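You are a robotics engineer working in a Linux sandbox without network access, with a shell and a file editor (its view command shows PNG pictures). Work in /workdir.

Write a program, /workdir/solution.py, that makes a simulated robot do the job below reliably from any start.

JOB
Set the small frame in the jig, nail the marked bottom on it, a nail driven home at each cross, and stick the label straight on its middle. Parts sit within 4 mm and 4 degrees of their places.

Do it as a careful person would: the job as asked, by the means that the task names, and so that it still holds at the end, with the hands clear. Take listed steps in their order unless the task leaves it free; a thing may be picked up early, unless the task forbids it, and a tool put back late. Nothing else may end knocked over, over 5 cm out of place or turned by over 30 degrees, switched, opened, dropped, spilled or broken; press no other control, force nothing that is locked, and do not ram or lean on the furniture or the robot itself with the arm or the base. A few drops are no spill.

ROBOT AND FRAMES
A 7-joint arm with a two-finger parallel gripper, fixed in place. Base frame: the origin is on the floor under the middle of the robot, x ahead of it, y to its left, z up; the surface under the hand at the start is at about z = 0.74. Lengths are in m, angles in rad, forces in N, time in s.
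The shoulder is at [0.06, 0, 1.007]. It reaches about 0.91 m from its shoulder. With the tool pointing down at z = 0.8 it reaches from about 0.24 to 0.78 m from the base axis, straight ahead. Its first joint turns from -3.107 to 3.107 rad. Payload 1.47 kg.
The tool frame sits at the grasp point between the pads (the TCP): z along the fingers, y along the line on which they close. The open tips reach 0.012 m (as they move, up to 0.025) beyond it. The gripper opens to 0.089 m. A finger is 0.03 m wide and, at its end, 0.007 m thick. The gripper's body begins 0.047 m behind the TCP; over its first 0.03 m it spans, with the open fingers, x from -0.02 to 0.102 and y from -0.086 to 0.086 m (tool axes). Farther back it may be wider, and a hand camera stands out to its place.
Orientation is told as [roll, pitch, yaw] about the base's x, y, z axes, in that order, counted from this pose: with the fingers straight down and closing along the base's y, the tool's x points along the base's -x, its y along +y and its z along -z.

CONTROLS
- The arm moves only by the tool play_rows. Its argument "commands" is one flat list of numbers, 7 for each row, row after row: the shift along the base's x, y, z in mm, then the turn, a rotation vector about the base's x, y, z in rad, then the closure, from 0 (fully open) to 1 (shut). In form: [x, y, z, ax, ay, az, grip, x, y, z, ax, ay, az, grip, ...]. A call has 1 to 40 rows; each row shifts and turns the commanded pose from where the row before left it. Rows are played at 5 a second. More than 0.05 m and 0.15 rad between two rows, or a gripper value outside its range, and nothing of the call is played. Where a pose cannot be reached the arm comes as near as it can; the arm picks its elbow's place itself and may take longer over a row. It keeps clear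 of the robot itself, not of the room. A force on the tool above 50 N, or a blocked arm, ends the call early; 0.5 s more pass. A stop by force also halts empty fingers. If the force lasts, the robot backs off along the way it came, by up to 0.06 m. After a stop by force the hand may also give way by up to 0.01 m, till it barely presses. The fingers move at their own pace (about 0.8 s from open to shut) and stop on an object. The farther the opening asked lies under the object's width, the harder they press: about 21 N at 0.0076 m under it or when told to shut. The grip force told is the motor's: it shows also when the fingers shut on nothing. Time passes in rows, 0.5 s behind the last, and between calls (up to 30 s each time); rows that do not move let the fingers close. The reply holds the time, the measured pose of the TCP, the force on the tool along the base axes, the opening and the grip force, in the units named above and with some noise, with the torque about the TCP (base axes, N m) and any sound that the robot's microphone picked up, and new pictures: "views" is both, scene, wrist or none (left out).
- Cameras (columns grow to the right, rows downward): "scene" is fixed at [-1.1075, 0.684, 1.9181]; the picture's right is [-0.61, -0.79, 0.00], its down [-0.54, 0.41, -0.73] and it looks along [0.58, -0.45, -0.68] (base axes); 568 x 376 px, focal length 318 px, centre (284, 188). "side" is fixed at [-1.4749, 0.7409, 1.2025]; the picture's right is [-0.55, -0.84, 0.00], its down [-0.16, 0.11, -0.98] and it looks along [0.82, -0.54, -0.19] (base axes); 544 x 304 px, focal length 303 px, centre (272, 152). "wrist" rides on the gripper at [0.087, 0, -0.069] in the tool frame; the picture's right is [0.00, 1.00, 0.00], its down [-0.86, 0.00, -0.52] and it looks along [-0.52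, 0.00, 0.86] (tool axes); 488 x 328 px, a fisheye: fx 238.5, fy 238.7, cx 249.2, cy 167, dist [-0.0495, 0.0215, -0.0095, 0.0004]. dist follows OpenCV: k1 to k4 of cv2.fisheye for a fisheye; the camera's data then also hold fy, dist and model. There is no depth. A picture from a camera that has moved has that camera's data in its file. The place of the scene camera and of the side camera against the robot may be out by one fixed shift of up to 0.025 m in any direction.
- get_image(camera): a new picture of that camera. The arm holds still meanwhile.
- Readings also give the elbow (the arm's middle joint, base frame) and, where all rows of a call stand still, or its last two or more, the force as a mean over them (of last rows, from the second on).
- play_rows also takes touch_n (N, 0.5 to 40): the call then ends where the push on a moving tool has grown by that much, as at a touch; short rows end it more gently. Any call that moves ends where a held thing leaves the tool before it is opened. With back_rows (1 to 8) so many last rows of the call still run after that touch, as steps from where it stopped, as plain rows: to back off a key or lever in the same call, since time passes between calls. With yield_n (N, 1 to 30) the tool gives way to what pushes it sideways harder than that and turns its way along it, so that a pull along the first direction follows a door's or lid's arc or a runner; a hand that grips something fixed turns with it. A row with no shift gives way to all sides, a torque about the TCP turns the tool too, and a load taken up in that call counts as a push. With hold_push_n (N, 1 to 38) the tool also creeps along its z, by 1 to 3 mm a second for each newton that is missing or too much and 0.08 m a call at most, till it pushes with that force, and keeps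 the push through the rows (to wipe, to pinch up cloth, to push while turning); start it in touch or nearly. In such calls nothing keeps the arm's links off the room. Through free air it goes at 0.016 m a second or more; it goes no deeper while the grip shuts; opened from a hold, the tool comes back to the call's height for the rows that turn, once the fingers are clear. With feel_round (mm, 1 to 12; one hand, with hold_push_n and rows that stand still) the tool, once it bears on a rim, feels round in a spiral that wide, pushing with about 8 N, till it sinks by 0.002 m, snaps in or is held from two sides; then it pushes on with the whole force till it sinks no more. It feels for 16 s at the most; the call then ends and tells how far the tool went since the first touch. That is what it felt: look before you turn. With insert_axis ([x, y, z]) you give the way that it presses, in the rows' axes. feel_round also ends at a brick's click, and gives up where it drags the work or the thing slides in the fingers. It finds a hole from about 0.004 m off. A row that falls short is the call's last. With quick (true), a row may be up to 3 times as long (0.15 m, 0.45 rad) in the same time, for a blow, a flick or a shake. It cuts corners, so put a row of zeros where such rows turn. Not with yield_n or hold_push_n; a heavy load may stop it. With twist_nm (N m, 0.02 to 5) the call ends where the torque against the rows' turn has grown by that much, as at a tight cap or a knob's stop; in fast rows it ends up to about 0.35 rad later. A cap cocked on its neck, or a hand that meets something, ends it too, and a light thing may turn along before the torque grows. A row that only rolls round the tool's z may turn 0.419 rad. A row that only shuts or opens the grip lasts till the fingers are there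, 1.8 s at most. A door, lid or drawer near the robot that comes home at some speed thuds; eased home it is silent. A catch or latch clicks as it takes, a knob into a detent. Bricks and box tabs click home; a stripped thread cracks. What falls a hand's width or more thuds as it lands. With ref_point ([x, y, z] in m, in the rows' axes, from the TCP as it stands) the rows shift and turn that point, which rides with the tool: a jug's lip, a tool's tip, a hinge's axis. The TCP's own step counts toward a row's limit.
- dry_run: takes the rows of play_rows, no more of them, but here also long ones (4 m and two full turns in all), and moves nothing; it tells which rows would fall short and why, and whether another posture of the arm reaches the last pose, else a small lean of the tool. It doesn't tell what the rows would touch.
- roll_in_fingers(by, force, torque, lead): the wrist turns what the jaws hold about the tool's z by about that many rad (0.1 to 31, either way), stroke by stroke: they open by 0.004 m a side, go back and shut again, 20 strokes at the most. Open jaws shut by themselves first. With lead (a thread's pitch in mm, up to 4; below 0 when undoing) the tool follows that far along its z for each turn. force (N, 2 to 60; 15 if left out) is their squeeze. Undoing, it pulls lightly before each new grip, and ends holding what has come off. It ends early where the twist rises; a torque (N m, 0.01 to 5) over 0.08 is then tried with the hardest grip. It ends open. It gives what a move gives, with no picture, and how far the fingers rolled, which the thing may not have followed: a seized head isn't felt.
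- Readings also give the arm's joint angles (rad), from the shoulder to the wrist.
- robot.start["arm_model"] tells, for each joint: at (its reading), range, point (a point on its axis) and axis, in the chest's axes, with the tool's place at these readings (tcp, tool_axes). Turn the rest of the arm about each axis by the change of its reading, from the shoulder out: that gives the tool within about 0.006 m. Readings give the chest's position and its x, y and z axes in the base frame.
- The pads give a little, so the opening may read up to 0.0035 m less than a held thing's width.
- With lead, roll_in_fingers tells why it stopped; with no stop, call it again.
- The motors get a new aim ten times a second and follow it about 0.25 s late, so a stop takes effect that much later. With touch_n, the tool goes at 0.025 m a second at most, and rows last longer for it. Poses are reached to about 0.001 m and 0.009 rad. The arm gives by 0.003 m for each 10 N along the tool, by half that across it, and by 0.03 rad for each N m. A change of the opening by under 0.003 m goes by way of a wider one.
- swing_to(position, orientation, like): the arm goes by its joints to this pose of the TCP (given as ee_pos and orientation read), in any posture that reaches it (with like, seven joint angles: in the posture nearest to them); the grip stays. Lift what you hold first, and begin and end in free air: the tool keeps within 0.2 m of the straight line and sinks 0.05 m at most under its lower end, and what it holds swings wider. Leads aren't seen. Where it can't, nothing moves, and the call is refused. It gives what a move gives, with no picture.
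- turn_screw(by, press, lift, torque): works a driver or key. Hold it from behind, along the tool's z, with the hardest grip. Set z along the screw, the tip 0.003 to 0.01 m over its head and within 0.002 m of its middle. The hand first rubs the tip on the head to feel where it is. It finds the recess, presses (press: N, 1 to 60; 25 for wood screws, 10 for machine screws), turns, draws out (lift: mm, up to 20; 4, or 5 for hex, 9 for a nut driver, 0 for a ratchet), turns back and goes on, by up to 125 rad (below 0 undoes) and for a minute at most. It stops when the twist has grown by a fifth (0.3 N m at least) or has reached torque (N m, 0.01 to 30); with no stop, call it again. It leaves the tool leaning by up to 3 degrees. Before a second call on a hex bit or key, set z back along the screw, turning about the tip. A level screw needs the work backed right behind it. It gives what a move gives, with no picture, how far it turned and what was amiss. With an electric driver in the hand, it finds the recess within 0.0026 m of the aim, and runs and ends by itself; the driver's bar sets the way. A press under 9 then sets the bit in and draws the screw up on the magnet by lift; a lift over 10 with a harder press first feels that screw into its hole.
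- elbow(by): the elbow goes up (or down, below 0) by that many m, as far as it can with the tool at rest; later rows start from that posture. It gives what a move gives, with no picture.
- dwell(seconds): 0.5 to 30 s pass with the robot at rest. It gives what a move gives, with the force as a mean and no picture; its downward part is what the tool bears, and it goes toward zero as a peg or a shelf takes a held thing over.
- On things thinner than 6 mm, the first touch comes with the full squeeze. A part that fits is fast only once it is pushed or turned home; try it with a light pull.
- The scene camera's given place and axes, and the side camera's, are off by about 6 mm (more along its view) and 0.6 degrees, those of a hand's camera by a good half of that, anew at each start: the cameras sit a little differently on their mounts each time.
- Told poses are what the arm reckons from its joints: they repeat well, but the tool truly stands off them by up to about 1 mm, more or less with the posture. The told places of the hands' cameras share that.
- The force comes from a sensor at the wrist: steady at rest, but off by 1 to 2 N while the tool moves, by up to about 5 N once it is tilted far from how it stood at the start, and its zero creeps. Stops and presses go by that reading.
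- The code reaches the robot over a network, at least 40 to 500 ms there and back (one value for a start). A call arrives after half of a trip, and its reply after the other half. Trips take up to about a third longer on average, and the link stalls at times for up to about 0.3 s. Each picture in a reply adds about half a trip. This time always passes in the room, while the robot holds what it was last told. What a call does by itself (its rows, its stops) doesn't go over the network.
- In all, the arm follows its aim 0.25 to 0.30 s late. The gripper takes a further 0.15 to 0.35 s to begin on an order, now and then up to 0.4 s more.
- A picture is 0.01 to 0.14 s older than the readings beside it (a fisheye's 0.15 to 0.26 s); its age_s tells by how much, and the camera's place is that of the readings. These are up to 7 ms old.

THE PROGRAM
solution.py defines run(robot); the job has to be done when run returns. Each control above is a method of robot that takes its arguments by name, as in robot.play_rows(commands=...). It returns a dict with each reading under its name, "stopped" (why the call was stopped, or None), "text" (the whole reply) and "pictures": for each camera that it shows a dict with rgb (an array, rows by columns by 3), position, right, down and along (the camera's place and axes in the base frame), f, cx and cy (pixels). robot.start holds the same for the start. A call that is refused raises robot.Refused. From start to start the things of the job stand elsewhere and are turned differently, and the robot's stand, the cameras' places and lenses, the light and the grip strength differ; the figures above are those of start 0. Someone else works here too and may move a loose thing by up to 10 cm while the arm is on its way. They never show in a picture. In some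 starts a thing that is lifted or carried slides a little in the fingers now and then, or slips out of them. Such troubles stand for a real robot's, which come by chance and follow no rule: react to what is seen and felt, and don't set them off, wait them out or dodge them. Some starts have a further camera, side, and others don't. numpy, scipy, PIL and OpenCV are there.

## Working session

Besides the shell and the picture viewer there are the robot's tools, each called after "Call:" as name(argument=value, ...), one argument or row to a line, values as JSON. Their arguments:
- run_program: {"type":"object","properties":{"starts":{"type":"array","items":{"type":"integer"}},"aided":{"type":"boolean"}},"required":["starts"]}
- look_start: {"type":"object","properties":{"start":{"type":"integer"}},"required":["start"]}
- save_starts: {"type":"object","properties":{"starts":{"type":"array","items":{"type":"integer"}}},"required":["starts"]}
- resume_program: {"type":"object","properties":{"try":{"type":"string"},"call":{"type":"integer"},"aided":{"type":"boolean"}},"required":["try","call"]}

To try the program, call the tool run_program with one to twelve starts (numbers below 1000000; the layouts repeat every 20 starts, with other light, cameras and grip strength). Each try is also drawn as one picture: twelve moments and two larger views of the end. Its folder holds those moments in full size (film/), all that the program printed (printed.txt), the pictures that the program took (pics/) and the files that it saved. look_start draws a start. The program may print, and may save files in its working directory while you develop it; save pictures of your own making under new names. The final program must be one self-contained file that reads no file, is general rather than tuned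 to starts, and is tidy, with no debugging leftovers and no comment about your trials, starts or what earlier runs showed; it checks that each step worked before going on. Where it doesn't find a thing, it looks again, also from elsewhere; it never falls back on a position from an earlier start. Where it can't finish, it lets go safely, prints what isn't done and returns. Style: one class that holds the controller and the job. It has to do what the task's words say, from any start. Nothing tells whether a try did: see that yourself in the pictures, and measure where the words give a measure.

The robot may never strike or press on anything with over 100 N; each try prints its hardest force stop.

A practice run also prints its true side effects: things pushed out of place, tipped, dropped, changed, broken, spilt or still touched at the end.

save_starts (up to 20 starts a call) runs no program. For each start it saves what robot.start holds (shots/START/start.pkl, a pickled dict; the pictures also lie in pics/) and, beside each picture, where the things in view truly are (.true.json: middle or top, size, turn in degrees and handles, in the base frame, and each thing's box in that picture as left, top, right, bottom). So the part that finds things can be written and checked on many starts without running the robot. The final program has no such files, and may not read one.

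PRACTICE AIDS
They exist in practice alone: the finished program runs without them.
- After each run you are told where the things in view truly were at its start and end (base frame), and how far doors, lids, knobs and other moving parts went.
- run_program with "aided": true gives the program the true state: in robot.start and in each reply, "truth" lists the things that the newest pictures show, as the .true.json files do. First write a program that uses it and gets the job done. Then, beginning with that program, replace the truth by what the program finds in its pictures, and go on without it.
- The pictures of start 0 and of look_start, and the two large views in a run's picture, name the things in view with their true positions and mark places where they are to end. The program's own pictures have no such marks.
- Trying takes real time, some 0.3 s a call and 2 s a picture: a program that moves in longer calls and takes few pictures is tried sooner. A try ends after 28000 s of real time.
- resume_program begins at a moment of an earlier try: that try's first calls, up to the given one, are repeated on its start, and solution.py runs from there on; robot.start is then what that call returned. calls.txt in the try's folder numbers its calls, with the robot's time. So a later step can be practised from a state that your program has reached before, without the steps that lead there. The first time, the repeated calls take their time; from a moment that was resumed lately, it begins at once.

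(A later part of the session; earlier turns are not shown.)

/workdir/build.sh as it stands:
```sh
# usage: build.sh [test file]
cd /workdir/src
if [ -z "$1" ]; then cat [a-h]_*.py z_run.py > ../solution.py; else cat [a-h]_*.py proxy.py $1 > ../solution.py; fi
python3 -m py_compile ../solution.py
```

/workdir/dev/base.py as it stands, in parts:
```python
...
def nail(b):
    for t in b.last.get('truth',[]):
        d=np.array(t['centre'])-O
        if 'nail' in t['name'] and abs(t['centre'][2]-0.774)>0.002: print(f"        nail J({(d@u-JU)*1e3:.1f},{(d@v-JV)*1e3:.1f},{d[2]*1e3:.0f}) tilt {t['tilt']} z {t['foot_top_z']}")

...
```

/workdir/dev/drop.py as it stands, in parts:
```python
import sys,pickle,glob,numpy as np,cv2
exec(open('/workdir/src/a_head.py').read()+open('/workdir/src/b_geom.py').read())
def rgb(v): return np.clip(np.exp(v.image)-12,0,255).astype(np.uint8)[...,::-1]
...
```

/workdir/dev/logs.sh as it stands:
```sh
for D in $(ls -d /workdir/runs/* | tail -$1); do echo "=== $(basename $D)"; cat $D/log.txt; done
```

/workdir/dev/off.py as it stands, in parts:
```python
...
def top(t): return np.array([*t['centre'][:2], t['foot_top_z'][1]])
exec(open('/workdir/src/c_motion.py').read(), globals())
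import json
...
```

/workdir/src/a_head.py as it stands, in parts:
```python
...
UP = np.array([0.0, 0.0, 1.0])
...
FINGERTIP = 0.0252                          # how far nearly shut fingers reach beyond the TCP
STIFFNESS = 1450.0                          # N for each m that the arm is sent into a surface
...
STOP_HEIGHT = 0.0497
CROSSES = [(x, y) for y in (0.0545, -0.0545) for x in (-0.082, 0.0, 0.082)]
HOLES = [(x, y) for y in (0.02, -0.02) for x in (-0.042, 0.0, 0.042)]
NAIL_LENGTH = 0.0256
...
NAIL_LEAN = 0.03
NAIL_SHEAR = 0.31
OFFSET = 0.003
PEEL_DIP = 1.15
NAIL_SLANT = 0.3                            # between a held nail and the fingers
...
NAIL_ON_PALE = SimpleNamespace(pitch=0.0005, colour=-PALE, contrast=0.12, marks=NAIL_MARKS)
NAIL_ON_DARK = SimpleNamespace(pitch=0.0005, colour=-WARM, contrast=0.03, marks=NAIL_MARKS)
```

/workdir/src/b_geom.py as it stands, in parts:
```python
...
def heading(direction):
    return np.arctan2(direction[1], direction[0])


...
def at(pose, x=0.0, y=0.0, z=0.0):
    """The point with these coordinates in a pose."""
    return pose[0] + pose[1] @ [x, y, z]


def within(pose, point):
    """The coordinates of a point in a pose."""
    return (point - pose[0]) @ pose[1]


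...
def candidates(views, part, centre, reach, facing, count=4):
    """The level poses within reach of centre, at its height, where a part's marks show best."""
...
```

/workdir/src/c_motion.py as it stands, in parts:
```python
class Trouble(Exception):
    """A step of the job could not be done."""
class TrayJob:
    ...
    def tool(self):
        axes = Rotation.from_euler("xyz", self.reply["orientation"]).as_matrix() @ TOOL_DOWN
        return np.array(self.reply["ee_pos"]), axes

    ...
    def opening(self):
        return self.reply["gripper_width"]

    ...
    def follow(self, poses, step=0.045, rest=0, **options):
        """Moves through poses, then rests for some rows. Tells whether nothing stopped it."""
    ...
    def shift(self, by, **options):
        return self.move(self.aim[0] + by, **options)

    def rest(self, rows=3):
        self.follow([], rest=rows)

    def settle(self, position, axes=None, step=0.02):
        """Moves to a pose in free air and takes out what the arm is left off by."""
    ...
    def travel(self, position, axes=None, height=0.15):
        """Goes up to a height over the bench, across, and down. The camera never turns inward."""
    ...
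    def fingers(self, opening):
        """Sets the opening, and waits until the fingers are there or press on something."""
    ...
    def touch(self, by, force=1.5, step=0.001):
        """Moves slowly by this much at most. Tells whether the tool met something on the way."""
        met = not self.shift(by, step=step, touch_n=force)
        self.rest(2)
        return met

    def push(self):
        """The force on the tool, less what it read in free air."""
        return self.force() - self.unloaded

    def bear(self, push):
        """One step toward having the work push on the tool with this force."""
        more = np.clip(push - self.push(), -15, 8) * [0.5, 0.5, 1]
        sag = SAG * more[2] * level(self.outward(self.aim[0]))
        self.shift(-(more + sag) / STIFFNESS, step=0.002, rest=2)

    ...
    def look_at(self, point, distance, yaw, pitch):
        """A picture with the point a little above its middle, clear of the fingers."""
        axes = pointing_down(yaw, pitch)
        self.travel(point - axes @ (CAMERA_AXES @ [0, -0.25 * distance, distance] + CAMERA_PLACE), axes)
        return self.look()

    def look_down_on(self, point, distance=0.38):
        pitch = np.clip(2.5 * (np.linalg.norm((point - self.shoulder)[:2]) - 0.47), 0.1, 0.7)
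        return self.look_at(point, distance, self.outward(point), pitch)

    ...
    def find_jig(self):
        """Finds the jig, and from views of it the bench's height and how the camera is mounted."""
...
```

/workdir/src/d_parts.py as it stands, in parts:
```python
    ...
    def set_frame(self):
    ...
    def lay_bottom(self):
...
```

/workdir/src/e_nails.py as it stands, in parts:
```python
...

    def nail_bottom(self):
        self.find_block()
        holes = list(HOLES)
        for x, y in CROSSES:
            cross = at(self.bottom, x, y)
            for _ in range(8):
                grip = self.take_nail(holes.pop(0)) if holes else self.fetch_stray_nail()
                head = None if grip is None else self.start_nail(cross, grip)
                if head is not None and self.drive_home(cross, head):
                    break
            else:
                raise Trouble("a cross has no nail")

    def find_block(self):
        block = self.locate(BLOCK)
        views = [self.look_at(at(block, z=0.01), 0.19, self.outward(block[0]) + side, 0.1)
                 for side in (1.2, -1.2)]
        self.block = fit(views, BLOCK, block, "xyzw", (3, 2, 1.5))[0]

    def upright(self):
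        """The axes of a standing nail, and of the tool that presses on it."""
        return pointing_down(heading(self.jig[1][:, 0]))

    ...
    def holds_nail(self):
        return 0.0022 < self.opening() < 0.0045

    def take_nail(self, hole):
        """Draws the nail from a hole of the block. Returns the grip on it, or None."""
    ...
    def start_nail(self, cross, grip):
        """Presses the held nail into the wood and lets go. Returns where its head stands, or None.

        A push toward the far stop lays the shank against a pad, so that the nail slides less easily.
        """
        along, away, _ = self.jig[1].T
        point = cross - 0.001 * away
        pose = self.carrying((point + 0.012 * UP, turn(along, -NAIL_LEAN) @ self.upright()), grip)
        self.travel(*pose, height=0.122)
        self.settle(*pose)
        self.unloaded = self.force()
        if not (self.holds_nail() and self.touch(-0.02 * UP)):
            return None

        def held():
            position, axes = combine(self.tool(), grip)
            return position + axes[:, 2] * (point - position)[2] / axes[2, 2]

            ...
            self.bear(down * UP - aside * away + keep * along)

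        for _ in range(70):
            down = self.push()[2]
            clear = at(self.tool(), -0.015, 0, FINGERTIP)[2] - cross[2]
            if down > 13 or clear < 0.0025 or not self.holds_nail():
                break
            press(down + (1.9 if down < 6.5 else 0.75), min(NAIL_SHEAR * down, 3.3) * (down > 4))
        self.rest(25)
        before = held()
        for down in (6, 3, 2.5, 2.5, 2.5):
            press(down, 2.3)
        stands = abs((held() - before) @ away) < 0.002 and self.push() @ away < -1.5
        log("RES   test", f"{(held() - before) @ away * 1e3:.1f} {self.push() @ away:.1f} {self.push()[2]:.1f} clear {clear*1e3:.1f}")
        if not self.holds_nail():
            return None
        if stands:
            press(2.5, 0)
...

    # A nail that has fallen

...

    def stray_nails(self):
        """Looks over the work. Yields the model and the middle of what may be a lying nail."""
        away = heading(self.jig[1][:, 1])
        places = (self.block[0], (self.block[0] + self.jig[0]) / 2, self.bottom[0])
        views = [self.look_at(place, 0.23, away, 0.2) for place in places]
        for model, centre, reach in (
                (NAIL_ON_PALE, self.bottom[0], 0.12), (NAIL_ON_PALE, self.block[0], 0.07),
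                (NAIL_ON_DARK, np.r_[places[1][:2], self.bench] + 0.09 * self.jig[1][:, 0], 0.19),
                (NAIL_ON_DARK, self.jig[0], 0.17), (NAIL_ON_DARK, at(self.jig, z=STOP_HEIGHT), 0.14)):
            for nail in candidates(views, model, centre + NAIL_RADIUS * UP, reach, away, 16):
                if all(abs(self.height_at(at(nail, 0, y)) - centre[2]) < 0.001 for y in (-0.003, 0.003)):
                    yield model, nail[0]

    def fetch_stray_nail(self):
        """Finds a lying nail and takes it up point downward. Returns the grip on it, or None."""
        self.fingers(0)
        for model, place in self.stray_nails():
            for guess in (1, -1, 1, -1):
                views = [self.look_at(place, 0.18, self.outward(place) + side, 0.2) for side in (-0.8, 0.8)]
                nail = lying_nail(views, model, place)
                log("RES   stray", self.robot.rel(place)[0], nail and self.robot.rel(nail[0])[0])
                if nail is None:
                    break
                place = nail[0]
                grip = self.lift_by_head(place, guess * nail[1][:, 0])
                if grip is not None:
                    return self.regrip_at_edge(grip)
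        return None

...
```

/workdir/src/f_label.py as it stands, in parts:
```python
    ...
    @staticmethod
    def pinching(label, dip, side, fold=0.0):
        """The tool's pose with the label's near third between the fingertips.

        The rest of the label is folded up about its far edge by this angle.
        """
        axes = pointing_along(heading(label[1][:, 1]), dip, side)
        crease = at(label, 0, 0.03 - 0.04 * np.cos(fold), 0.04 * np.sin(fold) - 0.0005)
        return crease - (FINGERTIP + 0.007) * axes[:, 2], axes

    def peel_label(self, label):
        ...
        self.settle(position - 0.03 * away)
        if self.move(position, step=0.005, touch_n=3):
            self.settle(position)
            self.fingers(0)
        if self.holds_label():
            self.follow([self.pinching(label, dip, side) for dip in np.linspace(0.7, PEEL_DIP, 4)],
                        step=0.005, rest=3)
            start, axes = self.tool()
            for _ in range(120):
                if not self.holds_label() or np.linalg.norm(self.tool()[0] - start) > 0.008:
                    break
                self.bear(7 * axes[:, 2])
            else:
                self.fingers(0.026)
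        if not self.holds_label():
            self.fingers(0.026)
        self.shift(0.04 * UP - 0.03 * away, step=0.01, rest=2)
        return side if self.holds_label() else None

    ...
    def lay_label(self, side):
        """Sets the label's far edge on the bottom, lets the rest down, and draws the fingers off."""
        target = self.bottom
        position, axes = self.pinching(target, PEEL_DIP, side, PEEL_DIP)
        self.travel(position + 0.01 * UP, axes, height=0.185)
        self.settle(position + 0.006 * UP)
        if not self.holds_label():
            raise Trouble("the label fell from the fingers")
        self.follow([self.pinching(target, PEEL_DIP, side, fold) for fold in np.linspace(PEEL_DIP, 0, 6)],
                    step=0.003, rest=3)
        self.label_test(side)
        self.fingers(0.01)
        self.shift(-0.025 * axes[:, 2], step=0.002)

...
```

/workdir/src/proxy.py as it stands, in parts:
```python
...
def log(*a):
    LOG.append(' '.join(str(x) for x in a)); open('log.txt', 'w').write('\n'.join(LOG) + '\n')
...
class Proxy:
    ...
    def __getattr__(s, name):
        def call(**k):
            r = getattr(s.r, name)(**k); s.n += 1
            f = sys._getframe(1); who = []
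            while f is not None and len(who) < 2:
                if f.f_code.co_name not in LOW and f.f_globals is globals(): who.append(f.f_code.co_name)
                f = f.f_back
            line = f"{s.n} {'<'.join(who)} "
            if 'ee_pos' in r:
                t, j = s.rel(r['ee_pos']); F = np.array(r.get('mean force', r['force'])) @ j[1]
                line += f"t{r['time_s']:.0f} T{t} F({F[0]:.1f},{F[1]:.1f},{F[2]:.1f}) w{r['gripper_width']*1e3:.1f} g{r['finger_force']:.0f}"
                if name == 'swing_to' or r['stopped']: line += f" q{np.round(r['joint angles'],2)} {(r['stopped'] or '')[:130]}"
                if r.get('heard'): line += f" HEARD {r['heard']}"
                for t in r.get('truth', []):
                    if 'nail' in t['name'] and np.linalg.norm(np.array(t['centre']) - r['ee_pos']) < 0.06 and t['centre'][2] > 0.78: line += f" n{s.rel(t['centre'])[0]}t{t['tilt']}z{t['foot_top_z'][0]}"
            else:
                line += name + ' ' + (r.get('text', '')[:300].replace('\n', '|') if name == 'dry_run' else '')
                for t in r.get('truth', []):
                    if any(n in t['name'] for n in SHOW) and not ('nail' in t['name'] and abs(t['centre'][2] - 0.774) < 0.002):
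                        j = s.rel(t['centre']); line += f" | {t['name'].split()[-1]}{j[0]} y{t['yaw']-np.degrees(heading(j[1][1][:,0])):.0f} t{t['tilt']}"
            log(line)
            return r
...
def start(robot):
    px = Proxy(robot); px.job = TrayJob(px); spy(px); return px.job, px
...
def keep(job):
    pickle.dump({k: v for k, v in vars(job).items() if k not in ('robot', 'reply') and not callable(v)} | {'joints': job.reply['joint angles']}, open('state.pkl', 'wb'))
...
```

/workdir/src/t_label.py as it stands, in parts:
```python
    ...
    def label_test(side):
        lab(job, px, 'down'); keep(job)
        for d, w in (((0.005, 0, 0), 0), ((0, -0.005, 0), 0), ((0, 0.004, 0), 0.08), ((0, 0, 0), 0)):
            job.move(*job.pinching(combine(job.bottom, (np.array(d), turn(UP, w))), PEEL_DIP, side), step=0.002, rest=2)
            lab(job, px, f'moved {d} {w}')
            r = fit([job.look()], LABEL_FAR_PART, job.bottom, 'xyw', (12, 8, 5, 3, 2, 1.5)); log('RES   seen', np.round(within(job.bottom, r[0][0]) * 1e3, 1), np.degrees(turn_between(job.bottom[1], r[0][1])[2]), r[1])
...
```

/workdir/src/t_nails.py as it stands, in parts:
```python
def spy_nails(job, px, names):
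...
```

```bash
cd /workdir/src; python3 - <<'E'
p='/workdir/src/e_nails.py'; s=open(p).read()
a=s.index("    def nail_bottom(self):"); b=s.index("    def find_block(self):")
s=s[:a]+'''    def nail_bottom(self):
        self.find_block()
        holes = list(HOLES)
        for x, y in CROSSES:
            cross = at(self.bottom, x, y)
            for attempt in range(8):
                grip = self.fetch_stray_nail(everywhere=not holes) if attempt or not holes else None
                if grip is None and holes:
                    grip = self.take_nail(holes.pop(0))
                head = None if grip is None else self.start_nail(cross, grip)
                if head is not None and self.drive_home(cross, head):
                    break
            else:
                raise Trouble("a cross has no nail")

'''+s[b:]
a=s.index("        self.rest(25)\n"); b=s.index("    # A nail that has fallen")
s=s[:a]+'''        self.rest(12)
        head = held() + NAIL_LENGTH * (UP + NAIL_LEAN * away)
        stands = self.holds_nail()
        self.fingers(0.012)
        self.shift(0.04 * UP, step=0.01)
        return head if stands else None

    def drive_home(self, cross, head):
        """Presses a standing nail in with a fingertip until its head lies on the wood.

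        Tells whether a nail stood there.
        """
        away, axes = self.jig[1][:, 1], self.upright()
        self.travel(head + (FINGERTIP + 0.006) * UP, axes, height=0.1)
        self.fingers(0)
        for attempt, side in enumerate((1, -1, 1, -1)):
            self.settle(head + side * OFFSET * away + (FINGERTIP + 0.004) * UP)
            self.unloaded = self.force()
            if not self.touch(-(0.032 if attempt else 0.012) * UP, step=0.003 if attempt else 0.001):
                return False
            if self.tool()[0][2] - FINGERTIP < cross[2] + 0.002:
                self.shift(0.02 * UP)
                return True
            self.press_down(cross[2])
            self.shift(0.03 * UP)
        raise Trouble("a nail does not go home")

    def press_down(self, floor):
        """Presses as hard as the arm may until the fingertips sink no more, then eases off."""
        force, heights = DRIVE_FORCE, []
        for _ in range(80):
            self.bear(min(5 + 6 * len(heights), force) * UP)
            heights.append(self.tool()[0][2] - FINGERTIP)
            if self.reply["stopped"]:
                force, heights = force - 0.4, []
            patience = 3 if heights and heights[-1] < floor + 0.001 else 6
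            if len(heights) > 6 + patience and heights[-patience] - heights[-1] < 0.00015:
                break
        self.bear(np.zeros(3))

'''+s[b:]
s=s.replace("point = cross - 0.001 * away","point = cross - 0.002 * away")
a=s.index("    def stray_nails(self):"); b=s.index("            for nail in candidates(views, model")
s=s[:a]+'''    def stray_nails(self, everywhere):
        """Looks over the bottom or all the work. Yields the model and middle of what may be a nail."""
        away = heading(self.jig[1][:, 1])
        between = np.r_[(self.block[0] + self.jig[0])[:2] / 2, self.bench]
        places = (self.bottom[0], between, self.block[0])
        views = [self.look_at(place, 0.23, away, 0.2) for place in places[:3 if everywhere else 1]]
        levels = ((NAIL_ON_PALE, self.bottom[0], 0.12), (NAIL_ON_PALE, self.block[0], 0.07),
                  (NAIL_ON_DARK, between + 0.09 * self.jig[1][:, 0], 0.19),
                  (NAIL_ON_DARK, self.jig[0], 0.17), (NAIL_ON_DARK, at(self.jig, z=STOP_HEIGHT), 0.14))
        for model, centre, reach in levels if everywhere else levels[:1]:
'''+s[b:]
s=s.replace("def fetch_stray_nail(self):","def fetch_stray_nail(self, everywhere):").replace("self.stray_nails():","self.stray_nails(everywhere):")
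open(p,'w').write(s)
p='/workdir/src/a_head.py'; s=open(p).read()
s=s.replace("OFFSET = 0.003\n","OFFSET = 0.0028\nDRIVE_FORCE = 42\n")
open(p,'w').write(s)
p='/workdir/src/c_motion.py'; s=open(p).read()
s=s.replace("np.clip(push - self.push(), -15, 8) * [0.5, 0.5, 1]","np.minimum(push - self.push(), 8) * [0.5, 0.5, 1]").replace("/ STIFFNESS, step=0.002, rest=2)","/ STIFFNESS, step=0.006, rest=2)")
open(p,'w').write(s)
p='/workdir/src/f_label.py'; s=open(p).read()
s=s.replace("                self.bear(7 * axes[:, 2])\n","                missing = 6.8 - self.push() @ axes[:, 2]\n                self.shift(-axes[:, 2] * np.clip(missing / 3500, -0.0008, 0.0008), rest=4)\n")
s=s.replace("> 0.008:\n                    break","> 0.006:\n                    break").replace("range(120)","range(80)")
s=s.replace("def pinching(label, dip, side, fold=0.0):","def pinching(label, dip, side, fold=0.0, gap=0.007):").replace("(FINGERTIP + 0.007) * axes","(FINGERTIP + gap) * axes")
s=s.replace("side, PEEL_DIP)\n","side, PEEL_DIP, 0.0088)\n").replace("self.pinching(target, PEEL_DIP, side, fold)","self.pinching(target, PEEL_DIP, side, fold, 0.0088)")
s=s.replace("        self.label_test(side)\n","")
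open(p,'w').write(s)
p='/workdir/src/proxy.py'; s=open(p).read()
s=s.replace('''g{r['finger_force']:.0f}"
''','''g{r['finger_force']:.0f}"
                if 'press_down' in who: line += f" e{(r['ee_pos'][2] - s.job.aim[0][2]) * 1e3:.1f}"
''')
open(p,'w').write(s)
E
cat > t_all.py <<'E'
def lab(job, px, tag):
    job.follow([], rest=1, views='wrist')
    t = [t for t in job.reply.get('truth', []) if t['name'] == 'paper label']
    if t: t = t[0]; log('RES', tag, f"t{job.reply['time_s']:.0f}", np.round(within(job.bottom, np.array(t['centre'])) * 1e3, 1), f"y{t['yaw'] - np.degrees(heading(job.bottom[1][:, 0])):.1f} t{t['tilt']}", t['foot_top_z'], 'hand', np.round(within(job.tool(), np.array(t['centre'])) * 1e3, 1), job.opening())
def run(robot):
    job, px = start(robot)
    spy_nails(job, px, ('start_nail', 'drive_home', 'lift_by_head', 'regrip_at_edge'))
    for name in ('peel_label', 'lay_label', 'press_label'):
        def wrap(f, name):
            def g(*a):
                r = f(*a); lab(job, px, f'{name} {r}'); return r
            return g
        setattr(job, name, wrap(getattr(job, name), name))
    job.find_jig(); job.set_frame(); job.lay_bottom(); keep(job); log('RES parts', px.n, job.reply['time_s'])
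    for step in (job.nail_bottom, job.stick_label):
        try: step()
        except Trouble as e: log('RES TROUBLE', e); job.fingers(0.012); job.shift(0.05 * UP)
    job.look_down_on(job.jig[0], 0.2)
E
cd ..; bash build.sh t_all.py
```

```text
(no output)
```

Call:
run_program(
  starts=[0,1,2,3,4,5,6,7,8,11,12,260],
  aided=true,
)

```text
start 0: the program crashed; ended at 0 s after 0 calls; force stops 0; side effects: none; picture: runs/088_start0/film.png
truly, at the start (base frame, m): small frame middle [0.034, 0.636, 0.763], turned -62.0 degrees; marked bottom middle [0.154, 0.748, 0.788], turned -45.0 degrees; paper label middle [0.655, 0.373, 0.816], turned -27.0 degrees; peen hammer middle [0.436, 0.17, 0.788], turned -45.0 degrees; label feeder middle [0.679, 0.42, 0.777], turned -27.0 degrees
truly, at the end (base frame, m): small frame middle [0.034, 0.636, 0.763], turned -62.0 degrees; marked bottom middle [0.154, 0.748, 0.788], turned -45.0 degrees; paper label middle [0.655, 0.373, 0.816], turned -27.0 degrees; peen hammer middle [0.436, 0.17, 0.788], turned -45.0 degrees; label feeder middle [0.679, 0.42, 0.777], turned -27.0 degrees
Traceback (most recent call last):
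  File "solution.py", line 1115, in run
    spy_nails(job, px, ('start_nail', 'drive_home', 'lift_by_head', 'regrip_at_edge'))
    ^^^^^^^^^
NameError: name 'spy_nails' is not defined

start 1: the program crashed; ended at 0 s after 0 calls; force stops 0; side effects: none; picture: runs/088_start1/film.png
truly, at the start (base frame, m): small frame middle [0.13, 0.555, 0.763], turned 138.0 degrees; marked bottom middle [0.26, 0.713, 0.788], turned -45.0 degrees; paper label middle [0.773, 0.341, 0.816], turned -23.0 degrees; peen hammer middle [0.542, 0.134, 0.788], turned -45.0 degrees
truly, at the end (base frame, m): small frame middle [0.13, 0.555, 0.763], turned 138.0 degrees; marked bottom middle [0.26, 0.713, 0.788], turned -45.0 degrees; paper label middle [0.773, 0.341, 0.816], turned -23.0 degrees; peen hammer middle [0.542, 0.134, 0.788], turned -45.0 degrees
Traceback (most recent call last):
  File "solution.py", line 1115, in run
    spy_nails(job, px, ('start_nail', 'drive_home', 'lift_by_head', 'regrip_at_edge'))
    ^^^^^^^^^
NameError: name 'spy_nails' is not defined

start 2: the program crashed; ended at 0 s after 0 calls; force stops 0; side effects: none; picture: runs/088_start2/film.png
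truly, at the start (base frame, m): small frame middle [0.076, 0.488, 0.763], turned 152.0 degrees; marked bottom middle [0.19, 0.642, 0.788], turned -45.0 degrees; paper label middle [0.666, 0.262, 0.816], turned -32.0 degrees; leaflet middle [0.528, 0.607, 0.873], turned -52.0 degrees; peen hammer middle [0.471, 0.063, 0.788], turned -45.0 degrees
truly, at the end (base frame, m): small frame middle [0.076, 0.488, 0.763], turned 152.0 degrees; marked bottom middle [0.19, 0.642, 0.788], turned -45.0 degrees; paper label middle [0.666, 0.262, 0.816], turned -32.0 degrees; leaflet middle [0.528, 0.607, 0.873], turned -52.0 degrees; peen hammer middle [0.471, 0.063, 0.788], turned -45.0 degrees
Traceback (most recent call last):
  File "solution.py", line 1115, in run
    spy_nails(job, px, ('start_nail', 'drive_home', 'lift_by_head', 'regrip_at_edge'))
    ^^^^^^^^^
NameError: name 'spy_nails' is not defined

start 3: the program crashed; ended at 0 s after 0 calls; force stops 0; side effects: none; picture: runs/088_start3/film.png
truly, at the start (base frame, m): small frame middle [0.139, 0.549, 0.763], turned 133.0 degrees; marked bottom middle [0.26, 0.642, 0.788], turned -45.0 degrees; paper label middle [0.736, 0.224, 0.816], turned -37.0 degrees
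truly, at the end (base frame, m): small frame middle [0.139, 0.549, 0.763], turned 133.0 degrees; marked bottom middle [0.26, 0.642, 0.788], turned -45.0 degrees; paper label middle [0.736, 0.224, 0.816], turned -37.0 degrees
Traceback (most recent call last):
  File "solution.py", line 1115, in run
    spy_nails(job, px, ('start_nail', 'drive_home', 'lift_by_head', 'regrip_at_edge'))
    ^^^^^^^^^
NameError: name 'spy_nails' is not defined

start 4: the program crashed; ended at 0 s after 0 calls; force stops 0; side effects: none; picture: runs/088_start4/film.png
truly, at the start (base frame, m): small frame middle [0.164, 0.59, 0.763], turned -37.0 degrees; marked bottom middle [0.296, 0.677, 0.788], turned -45.0 degrees; paper label middle [0.731, 0.302, 0.816], turned -61.0 degrees; peen hammer middle [0.577, 0.099, 0.788], turned -45.0 degrees
truly, at the end (base frame, m): small frame middle [0.164, 0.59, 0.763], turned -37.0 degrees; marked bottom middle [0.296, 0.677, 0.788], turned -45.0 degrees; paper label middle [0.731, 0.302, 0.816], turned -61.0 degrees; peen hammer middle [0.577, 0.099, 0.788], turned -45.0 degrees
Traceback (most recent call last):
  File "solution.py", line 1115, in run
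    spy_nails(job, px, ('start_nail', 'drive_home', 'lift_by_head', 'regrip_at_edge'))
    ^^^^^^^^^
NameError: name 'spy_nails' is not defined

start 5: the program crashed; ended at 0 s after 0 calls; force stops 0; side effects: none; picture: runs/088_start5/film.png
truly, at the start (base frame, m): small frame middle [0.042, 0.583, 0.763], turned 126.0 degrees; marked bottom middle [0.19, 0.713, 0.788], turned -45.0 degrees; paper label middle [0.673, 0.287, 0.816], turned -31.0 degrees; peen hammer middle [0.471, 0.134, 0.788], turned -45.0 degrees
truly, at the end (base frame, m): small frame middle [0.042, 0.583, 0.763], turned 126.0 degrees; marked bottom middle [0.19, 0.713, 0.788], turned -45.0 degrees; paper label middle [0.673, 0.287, 0.816], turned -31.0 degrees; peen hammer middle [0.471, 0.134, 0.788], turned -45.0 degrees
Traceback (most recent call last):
  File "solution.py", line 1115, in run
    spy_nails(job, px, ('start_nail', 'drive_home', 'lift_by_head', 'regrip_at_edge'))
    ^^^^^^^^^
NameError: name 'spy_nails' is not defined

start 6: the program crashed; ended at 0 s after 0 calls; force stops 0; side effects: none; picture: runs/088_start6/film.png
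truly, at the start (base frame, m): small frame middle [0.12, 0.494, 0.763], turned -46.0 degrees; marked bottom middle [0.225, 0.607, 0.788], turned -45.0 degrees; paper label middle [0.693, 0.254, 0.816], turned -40.0 degrees; peen hammer middle [0.506, 0.028, 0.788], turned -45.0 degrees; label feeder middle [0.727, 0.294, 0.777], turned -40.0 degrees
truly, at the end (base frame, m): small frame middle [0.12, 0.494, 0.763], turned -46.0 degrees; marked bottom middle [0.225, 0.607, 0.788], turned -45.0 degrees; paper label middle [0.693, 0.254, 0.816], turned -40.0 degrees; peen hammer middle [0.506, 0.028, 0.788], turned -45.0 degrees; label feeder middle [0.727, 0.294, 0.777], turned -40.0 degrees
Traceback (most recent call last):
  File "solution.py", line 1115, in run
    spy_nails(job, px, ('start_nail', 'drive_home', 'lift_by_head', 'regrip_at_edge'))
    ^^^^^^^^^
NameError: name 'spy_nails' is not defined

start 7: the program crashed; ended at 0 s after 0 calls; force stops 0; side effects: none; picture: runs/088_start7/film.png
truly, at the start (base frame, m): small frame middle [0.088, 0.655, 0.763], turned 138.0 degrees; marked bottom middle [0.26, 0.713, 0.788], turned -45.0 degrees; paper label middle [0.698, 0.315, 0.816], turned -78.0 degrees
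truly, at the end (base frame, m): small frame middle [0.088, 0.655, 0.763], turned 138.0 degrees; marked bottom middle [0.26, 0.713, 0.788], turned -45.0 degrees; paper label middle [0.698, 0.315, 0.816], turned -78.0 degrees
Traceback (most recent call last):
  File "solution.py", line 1115, in run
    spy_nails(job, px, ('start_nail', 'drive_home', 'lift_by_head', 'regrip_at_edge'))
    ^^^^^^^^^
NameError: name 'spy_nails' is not defined

start 8: the program crashed; ended at 0 s after 0 calls; force stops 0; side effects: none; picture: runs/088_start8/film.png
truly, at the start (base frame, m): small frame middle [0.408, 0.472, 0.763], turned -72.0 degrees; marked bottom middle [0.588, 0.42, 0.788], turned -90.0 degrees; paper label middle [0.6, -0.155, 0.816], turned -101.0 degrees; peen hammer middle [0.378, -0.188, 0.788], turned -90.0 degrees; label feeder middle [0.652, -0.165, 0.777], turned -101.0 degrees
truly, at the end (base frame, m): small frame middle [0.408, 0.472, 0.763], turned -72.0 degrees; marked bottom middle [0.588, 0.42, 0.788], turned -90.0 degrees; paper label middle [0.6, -0.155, 0.816], turned -101.0 degrees; peen hammer middle [0.378, -0.188, 0.788], turned -90.0 degrees; label feeder middle [0.652, -0.165, 0.777], turned -101.0 degrees
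Traceback (most recent call last):
  File "solution.py", line 1115, in run
    spy_nails(job, px, ('start_nail', 'drive_home', 'lift_by_head', 'regrip_at_edge'))
    ^^^^^^^^^
NameError: name 'spy_nails' is not defined

start 11: the program crashed; ended at 0 s after 0 calls; force stops 0; side effects: none; picture: runs/088_start11/film.png
truly, at the start (base frame, m): small frame middle [0.352, 0.428, 0.763], turned 68.0 degrees; marked bottom middle [0.538, 0.42, 0.788], turned -90.0 degrees; paper label middle [0.599, -0.175, 0.816], turned -117.0 degrees; peen hammer middle [0.328, -0.188, 0.788], turned -90.0 degrees; label feeder middle [0.646, -0.199, 0.777], turned -117.0 degrees
truly, at the end (base frame, m): small frame middle [0.352, 0.428, 0.763], turned 68.0 degrees; marked bottom middle [0.538, 0.42, 0.788], turned -90.0 degrees; paper label middle [0.599, -0.175, 0.816], turned -117.0 degrees; peen hammer middle [0.328, -0.188, 0.788], turned -90.0 degrees; label feeder middle [0.646, -0.199, 0.777], turned -117.0 degrees
Traceback (most recent call last):
  File "solution.py", line 1115, in run
    spy_nails(job, px, ('start_nail', 'drive_home', 'lift_by_head', 'regrip_at_edge'))
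    ^^^^^^^^^
NameError: name 'spy_nails' is not defined

start 12: the program crashed; ended at 0 s after 0 calls; force stops 0; side effects: none; picture: runs/088_start12/film.png
truly, at the start (base frame, m): small frame middle [0.187, 0.601, 0.763], turned 165.0 degrees; marked bottom middle [0.296, 0.748, 0.788], turned -45.0 degrees; paper label middle [0.751, 0.422, 0.816], turned -72.0 degrees
truly, at the end (base frame, m): small frame middle [0.187, 0.601, 0.763], turned 165.0 degrees; marked bottom middle [0.296, 0.748, 0.788], turned -45.0 degrees; paper label middle [0.751, 0.422, 0.816], turned -72.0 degrees
Traceback (most recent call last):
  File "solution.py", line 1115, in run
    spy_nails(job, px, ('start_nail', 'drive_home', 'lift_by_head', 'regrip_at_edge'))
    ^^^^^^^^^
NameError: name 'spy_nails' is not defined

start 260: the program crashed; ended at 0 s after 0 calls; force stops 0; side effects: none; picture: runs/088_start260/film.png
truly, at the start (base frame, m): small frame middle [0.034, 0.636, 0.763], turned -62.0 degrees; marked bottom middle [0.154, 0.748, 0.788], turned -45.0 degrees; paper label middle [0.655, 0.373, 0.816], turned -27.0 degrees; peen hammer middle [0.436, 0.17, 0.788], turned -45.0 degrees
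truly, at the end (base frame, m): small frame middle [0.034, 0.636, 0.763], turned -62.0 degrees; marked bottom middle [0.154, 0.748, 0.788], turned -45.0 degrees; paper label middle [0.655, 0.373, 0.816], turned -27.0 degrees; peen hammer middle [0.436, 0.17, 0.788], turned -45.0 degrees
Traceback (most recent call last):
  File "solution.py", line 1115, in run
    spy_nails(job, px, ('start_nail', 'drive_home', 'lift_by_head', 'regrip_at_edge'))
    ^^^^^^^^^
NameError: name 'spy_nails' is not defined
```

```bash
cd /workdir; bash dev/logs.sh 12 | grep "RES\|===" | cut -c1-130
```

```text
=== 088_start0
=== 088_start1
=== 088_start11
=== 088_start12
=== 088_start2
=== 088_start260
=== 088_start3
=== 088_start4
=== 088_start5
=== 088_start6
=== 088_start7
=== 088_start8cat: /workdir/runs/088_start0/log.txt: No such file or directory
cat: /workdir/runs/088_start1/log.txt: No such file or directory
cat: /workdir/runs/088_start11/log.txt: No such file or directory
cat: /workdir/runs/088_start12/log.txt: No such file or directory
cat: /workdir/runs/088_start2/log.txt: No such file or directory
cat: /workdir/runs/088_start260/log.txt: No such file or directory
cat: /workdir/runs/088_start3/log.txt: No such file or directory
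cat: /workdir/runs/088_start4/log.txt: No such file or directory
cat: /workdir/runs/088_start5/log.txt: No such file or directory
cat: /workdir/runs/088_start6/log.txt: No such file or directory
cat: /workdir/runs/088_start7/log.txt: No such file or directory
cat: /workdir/runs/088_start8/log.txt: No such file or directory
```

```bash
cd /workdir/src; sed -n '1,/setattr(job, name, g)/p' t_nails.py >> proxy.py; echo "    for name in names: spy_on(name)" >> proxy.py; tail -12 proxy.py | cut -c1-80
cat > ../dev/names.py <<'E'
import ast, builtins, re
src=open('/workdir/solution.py').read(); tree=ast.parse(src)
defined=set(dir(builtins))
for n in ast.walk(tree):
    if isinstance(n,(ast.FunctionDef,ast.ClassDef)): defined.add(n.name)
    elif isinstance(n,ast.Name) and isinstance(n.ctx,ast.Store): defined.add(n.id)
    elif isinstance(n,ast.arg): defined.add(n.arg)
    elif isinstance(n,ast.alias): defined.add((n.asname or n.name).split('.')[0])
    elif isinstance(n,ast.ExceptHandler) and n.name: defined.add(n.name)
    elif isinstance(n,ast.Attribute) and isinstance(n.ctx,ast.Store): defined.add(n.attr)
used={n.id for n in ast.walk(tree) if isinstance(n,ast.Name)}|{n.attr for n in ast.walk(tree) if isinstance(n,ast.Attribute) and isinstance(n.value,ast.Name) and n.value.id in('self','job')}
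print('undefined:',sorted(used-defined))
E
cd ..; echo "python3 /workdir/dev/names.py" >> build.sh; bash build.sh t_all.py
```

```text
        s = pickle.load(open(f, 'rb'))
        if np.abs(np.array(s.pop('joints')) - robot.start['joint angles']).max()
    raise RuntimeError('no state')
def spy_nails(job, px, names):
    def spy_on(name):
        f = getattr(job, name)
        def g(*a):
            n0 = px.n; r = f(*a); job.follow([], rest=1, views='wrist'); tip = a
            log(f"RES {name} {px.n - n0} calls t{job.reply['time_s']:.0f} ->", r
            return r
        setattr(job, name, g)
    for name in names: spy_on(name)
undefined: []
```

Call:
run_program(
  starts=[0,1,2,3,4,5,6,7,8,11,12,260],
  aided=true,
)

```text
start 0: the program ran to its end; ended at 5194 s after 3118 calls; force stops 1, the hardest at 50 N; side effects: none; picture: runs/089_start0/film.png
truly, at the start (base frame, m): small frame middle [0.034, 0.636, 0.763], turned -62.0 degrees; marked bottom middle [0.154, 0.748, 0.788], turned -45.0 degrees; paper label middle [0.655, 0.373, 0.816], turned -27.0 degrees; peen hammer middle [0.436, 0.17, 0.788], turned -45.0 degrees; label feeder middle [0.679, 0.42, 0.777], turned -27.0 degrees
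truly, at the end (base frame, m): small frame middle [0.294, 0.462, 0.775], turned -43.0 degrees; marked bottom middle [0.31, 0.481, 0.801], turned -47.0 degrees; wire nail middle [0.49, 0.514, 0.741], turned -86.0 degrees; wire nail middle [0.35, 0.384, 0.805], turned -136.0 degrees; wire nail middle [0.292, 0.577, 0.798], turned -47.0 degrees; wire nail middle [0.47, 0.517, 0.741], turned -106.0 degrees; wire nail middle [0.407, 0.488, 0.753], turned -122.0 degrees; paper label middle [0.318, 0.489, 0.804], turned -48.0 degrees; peen hammer middle [0.436, 0.17, 0.788], turned -45.0 degrees; leaflet middle [0.48, 0.782, 0.873], turned -48.0 degrees; label feeder middle [0.679, 0.42, 0.777], turned -27.0 degrees

start 1: the program ran to its end; ended at 1073 s after 716 calls; force stops 0; side effects: nj label is still touched; picture: runs/089_start1/film.png
truly, at the start (base frame, m): small frame middle [0.13, 0.555, 0.763], turned 138.0 degrees; marked bottom middle [0.26, 0.713, 0.788], turned -45.0 degrees; paper label middle [0.773, 0.341, 0.816], turned -23.0 degrees; peen hammer middle [0.542, 0.134, 0.788], turned -45.0 degrees
truly, at the end (base frame, m): small frame middle [0.352, 0.206, 0.77], turned -108.0 degrees; marked bottom middle [0.354, 0.208, 0.744], turned 73.0 degrees; wire nail middle [0.541, 0.283, 0.774], turned -45.0 degrees; wire nail middle [0.571, 0.253, 0.774], turned -45.0 degrees; wire nail middle [0.601, 0.223, 0.774], turned -45.0 degrees; paper label middle [0.394, 0.421, 0.824], turned 51.0 degrees; peen hammer middle [0.544, 0.132, 0.788], turned -45.0 degrees; leaflet middle [0.522, 0.746, 0.873], turned -53.0 degrees; label feeder middle [0.793, 0.39, 0.777], turned -23.0 degrees

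start 2: the program ran to its end; ended at 663 s after 430 calls; force stops 0; side effects: none; picture: runs/089_start2/film.png
truly, at the start (base frame, m): small frame middle [0.076, 0.488, 0.763], turned 152.0 degrees; marked bottom middle [0.19, 0.642, 0.788], turned -45.0 degrees; paper label middle [0.666, 0.262, 0.816], turned -32.0 degrees; leaflet middle [0.528, 0.607, 0.873], turned -52.0 degrees; peen hammer middle [0.471, 0.063, 0.788], turned -45.0 degrees
truly, at the end (base frame, m): small frame middle [0.359, 0.387, 0.775], turned 135.0 degrees; marked bottom middle [0.36, 0.386, 0.801], turned -45.0 degrees; wire nail middle [0.471, 0.212, 0.774], turned -45.0 degrees; wire nail middle [0.5, 0.182, 0.774], turned -45.0 degrees; wire nail middle [0.53, 0.152, 0.774], turned -45.0 degrees; wire nail middle [0.375, 0.468, 0.803], turned 47.0 degrees; wire nail middle [0.402, 0.428, 0.805], turned -46.0 degrees; paper label middle [0.36, 0.386, 0.804], turned -44.0 degrees; peen hammer middle [0.471, 0.063, 0.788], turned -45.0 degrees; leaflet middle [0.528, 0.607, 0.873], turned -52.0 degrees; label feeder middle [0.694, 0.307, 0.777], turned -32.0 degrees

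start 3: the program ran to its end; ended at 506 s after 309 calls; force stops 0; side effects: none; picture: runs/089_start3/film.png
truly, at the start (base frame, m): small frame middle [0.139, 0.549, 0.763], turned 133.0 degrees; marked bottom middle [0.26, 0.642, 0.788], turned -45.0 degrees; paper label middle [0.736, 0.224, 0.816], turned -37.0 degrees
truly, at the end (base frame, m): small frame middle [0.785, 0.139, 0.798], turned -180.0 degrees; marked bottom middle [0.783, 0.117, 0.813], turned -2.0 degrees; wire nail middle [0.541, 0.212, 0.774], turned -45.0 degrees; wire nail middle [0.571, 0.182, 0.774], turned -45.0 degrees; wire nail middle [0.601, 0.152, 0.774], turned -45.0 degrees; wire nail middle [0.599, 0.21, 0.774], turned -45.0 degrees; wire nail middle [0.629, 0.181, 0.774], turned -45.0 degrees; paper label middle [0.736, 0.224, 0.815], turned -37.0 degrees; peen hammer middle [0.542, 0.063, 0.788], turned -45.0 degrees; leaflet middle [0.558, 0.621, 0.873], turned -47.0 degrees; label feeder middle [0.768, 0.266, 0.777], turned -37.0 degrees

start 4: the program ran to its end; ended at 1339 s after 834 calls; force stops 1, the hardest at 50 N; side effects: none; picture: runs/089_start4/film.png
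truly, at the start (base frame, m): small frame middle [0.164, 0.59, 0.763], turned -37.0 degrees; marked bottom middle [0.296, 0.677, 0.788], turned -45.0 degrees; paper label middle [0.731, 0.302, 0.816], turned -61.0 degrees; peen hammer middle [0.577, 0.099, 0.788], turned -45.0 degrees
truly, at the end (base frame, m): small frame middle [0.465, 0.423, 0.775], turned -45.0 degrees; marked bottom middle [0.466, 0.422, 0.801], turned -45.0 degrees; wire nail middle [0.555, 0.499, 0.741], turned -86.0 degrees; wire nail middle [0.561, 0.403, 0.796], turned -44.0 degrees; paper label middle [0.467, 0.423, 0.804], turned -45.0 degrees; peen hammer middle [0.577, 0.099, 0.788], turned -45.0 degrees; leaflet middle [0.65, 0.673, 0.873], turned -51.0 degrees; label feeder middle [0.777, 0.327, 0.777], turned -62.0 degrees

start 5: the program ran to its end; ended at 588 s after 325 calls; force stops 0; side effects: nj label is still touched; picture: runs/089_start5/film.png
truly, at the start (base frame, m): small frame middle [0.042, 0.583, 0.763], turned 126.0 degrees; marked bottom middle [0.19, 0.713, 0.788], turned -45.0 degrees; paper label middle [0.673, 0.287, 0.816], turned -31.0 degrees; peen hammer middle [0.471, 0.134, 0.788], turned -45.0 degrees
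truly, at the end (base frame, m): small frame middle [0.53, 0.404, 0.795], turned -157.0 degrees; marked bottom middle [0.539, 0.411, 0.819], turned 25.0 degrees; wire nail middle [0.444, 0.425, 0.842], turned 24.0 degrees; paper label middle [0.335, 0.429, 0.828], turned 57.0 degrees; peen hammer middle [0.471, 0.134, 0.788], turned -45.0 degrees; leaflet middle [0.569, 0.669, 0.873], turned -45.0 degrees; label feeder middle [0.7, 0.332, 0.777], turned -31.0 degrees

start 6: the program ran to its end; ended at 437 s after 283 calls; force stops 1, the hardest at 50 N; side effects: nj bottom is still touched; picture: runs/089_start6/film.png
truly, at the start (base frame, m): small frame middle [0.12, 0.494, 0.763], turned -46.0 degrees; marked bottom middle [0.225, 0.607, 0.788], turned -45.0 degrees; paper label middle [0.693, 0.254, 0.816], turned -40.0 degrees; peen hammer middle [0.506, 0.028, 0.788], turned -45.0 degrees; label feeder middle [0.727, 0.294, 0.777], turned -40.0 degrees
truly, at the end (base frame, m): small frame middle [0.407, 0.395, 0.826], turned -55.0 degrees; marked bottom middle [0.403, 0.393, 0.852], turned -56.0 degrees; wire nail middle [0.506, 0.176, 0.774], turned -45.0 degrees; wire nail middle [0.536, 0.147, 0.774], turned -45.0 degrees; wire nail middle [0.565, 0.117, 0.774], turned -45.0 degrees; wire nail middle [0.402, 0.492, 0.853], turned -54.0 degrees; wire nail middle [0.564, 0.175, 0.774], turned -45.0 degrees; wire nail middle [0.594, 0.145, 0.774], turned -45.0 degrees; paper label middle [0.411, 0.368, 0.854], turned -44.0 degrees; peen hammer middle [0.506, 0.028, 0.788], turned -45.0 degrees; leaflet middle [0.558, 0.565, 0.873], turned -44.0 degrees; label feeder middle [0.726, 0.294, 0.777], turned -41.0 degrees

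start 7: the program ran to its end; ended at 2236 s after 1287 calls; force stops 0; side effects: none; picture: runs/089_start7/film.png
truly, at the start (base frame, m): small frame middle [0.088, 0.655, 0.763], turned 138.0 degrees; marked bottom middle [0.26, 0.713, 0.788], turned -45.0 degrees; paper label middle [0.698, 0.315, 0.816], turned -78.0 degrees
truly, at the end (base frame, m): small frame middle [0.429, 0.459, 0.775], turned 135.0 degrees; marked bottom middle [0.429, 0.457, 0.801], turned -46.0 degrees; paper label middle [0.431, 0.459, 0.804], turned -45.0 degrees; peen hammer middle [0.542, 0.134, 0.788], turned -45.0 degrees; leaflet middle [0.583, 0.72, 0.873], turned -57.0 degrees; label feeder middle [0.749, 0.326, 0.777], turned -78.0 degrees

start 8: the program ran to its end; ended at 529 s after 329 calls; force stops 0; side effects: nj label is still touched; picture: runs/089_start8/film.png
truly, at the start (base frame, m): small frame middle [0.408, 0.472, 0.763], turned -72.0 degrees; marked bottom middle [0.588, 0.42, 0.788], turned -90.0 degrees; paper label middle [0.6, -0.155, 0.816], turned -101.0 degrees; peen hammer middle [0.378, -0.188, 0.788], turned -90.0 degrees; label feeder middle [0.652, -0.165, 0.777], turned -101.0 degrees
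truly, at the end (base frame, m): small frame middle [0.538, -0.411, 0.772], turned -26.0 degrees; marked bottom middle [0.535, -0.409, 0.746], turned -25.0 degrees; wire nail middle [0.483, -0.083, 0.774], turned -90.0 degrees; wire nail middle [0.483, -0.125, 0.774], turned -90.0 degrees; wire nail middle [0.483, -0.167, 0.774], turned -90.0 degrees; wire nail middle [0.523, -0.125, 0.774], turned -90.0 degrees; wire nail middle [0.523, -0.167, 0.774], turned -90.0 degrees; paper label middle [0.497, 0.112, 0.83], turned 14.0 degrees; peen hammer middle [0.378, -0.188, 0.788], turned -90.0 degrees; label feeder middle [0.652, -0.164, 0.777], turned -101.0 degrees; leaflet middle [0.806, 0.239, 0.873], turned -86.0 degrees

start 11: the program ran to its end; ended at 540 s after 339 calls; force stops 0; side effects: none; picture: runs/089_start11/film.png
truly, at the start (base frame, m): small frame middle [0.352, 0.428, 0.763], turned 68.0 degrees; marked bottom middle [0.538, 0.42, 0.788], turned -90.0 degrees; paper label middle [0.599, -0.175, 0.816], turned -117.0 degrees; peen hammer middle [0.328, -0.188, 0.788], turned -90.0 degrees; label feeder middle [0.646, -0.199, 0.777], turned -117.0 degrees
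truly, at the end (base frame, m): small frame middle [0.484, 0.149, 0.823], turned -133.0 degrees; marked bottom middle [0.493, 0.151, 0.798], turned 46.0 degrees; wire nail middle [0.473, -0.125, 0.774], turned -90.0 degrees; wire nail middle [0.473, -0.167, 0.774], turned -90.0 degrees; paper label middle [0.459, 0.115, 0.79], turned 172.0 degrees; peen hammer middle [0.328, -0.188, 0.788], turned -90.0 degrees; leaflet middle [0.741, 0.219, 0.873], turned -85.0 degrees; label feeder middle [0.645, -0.199, 0.777], turned -117.0 degrees

start 12: the program ran to its end; ended at 389 s after 223 calls; force stops 0; side effects: none; picture: runs/089_start12/film.png
truly, at the start (base frame, m): small frame middle [0.187, 0.601, 0.763], turned 165.0 degrees; marked bottom middle [0.296, 0.748, 0.788], turned -45.0 degrees; paper label middle [0.751, 0.422, 0.816], turned -72.0 degrees
truly, at the end (base frame, m): small frame middle [0.466, 0.495, 0.775], turned 135.0 degrees; marked bottom middle [0.467, 0.494, 0.801], turned -45.0 degrees; wire nail middle [0.577, 0.318, 0.774], turned -45.0 degrees; wire nail middle [0.606, 0.288, 0.774], turned -45.0 degrees; wire nail middle [0.636, 0.258, 0.774], turned -45.0 degrees; wire nail middle [0.466, 0.579, 0.805], turned -34.0 degrees; wire nail middle [0.635, 0.316, 0.774], turned -45.0 degrees; wire nail middle [0.664, 0.287, 0.774], turned -45.0 degrees; paper label middle [0.466, 0.495, 0.804], turned -45.0 degrees; peen hammer middle [0.577, 0.17, 0.788], turned -45.0 degrees; leaflet middle [0.567, 0.747, 0.873], turned -50.0 degrees; label feeder middle [0.801, 0.438, 0.777], turned -72.0 degrees

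start 260: the program ran to its end; ended at 937 s after 669 calls; force stops 0; side effects: nj label is still touched; picture: runs/089_start260/film.png
truly, at the start (base frame, m): small frame middle [0.034, 0.636, 0.763], turned -62.0 degrees; marked bottom middle [0.154, 0.748, 0.788], turned -45.0 degrees; paper label middle [0.655, 0.373, 0.816], turned -27.0 degrees; peen hammer middle [0.436, 0.17, 0.788], turned -45.0 degrees
truly, at the end (base frame, m): small frame middle [0.186, 0.322, 0.763], turned 62.0 degrees; marked bottom middle [0.185, 0.321, 0.79], turned 62.0 degrees; wire nail middle [0.495, 0.258, 0.774], turned -45.0 degrees; paper label middle [0.304, 0.46, 0.827], turned 62.0 degrees; peen hammer middle [0.436, 0.169, 0.788], turned -45.0 degrees; leaflet middle [0.48, 0.782, 0.873], turned -48.0 degrees; label feeder middle [0.679, 0.42, 0.777], turned -27.0 degrees
```

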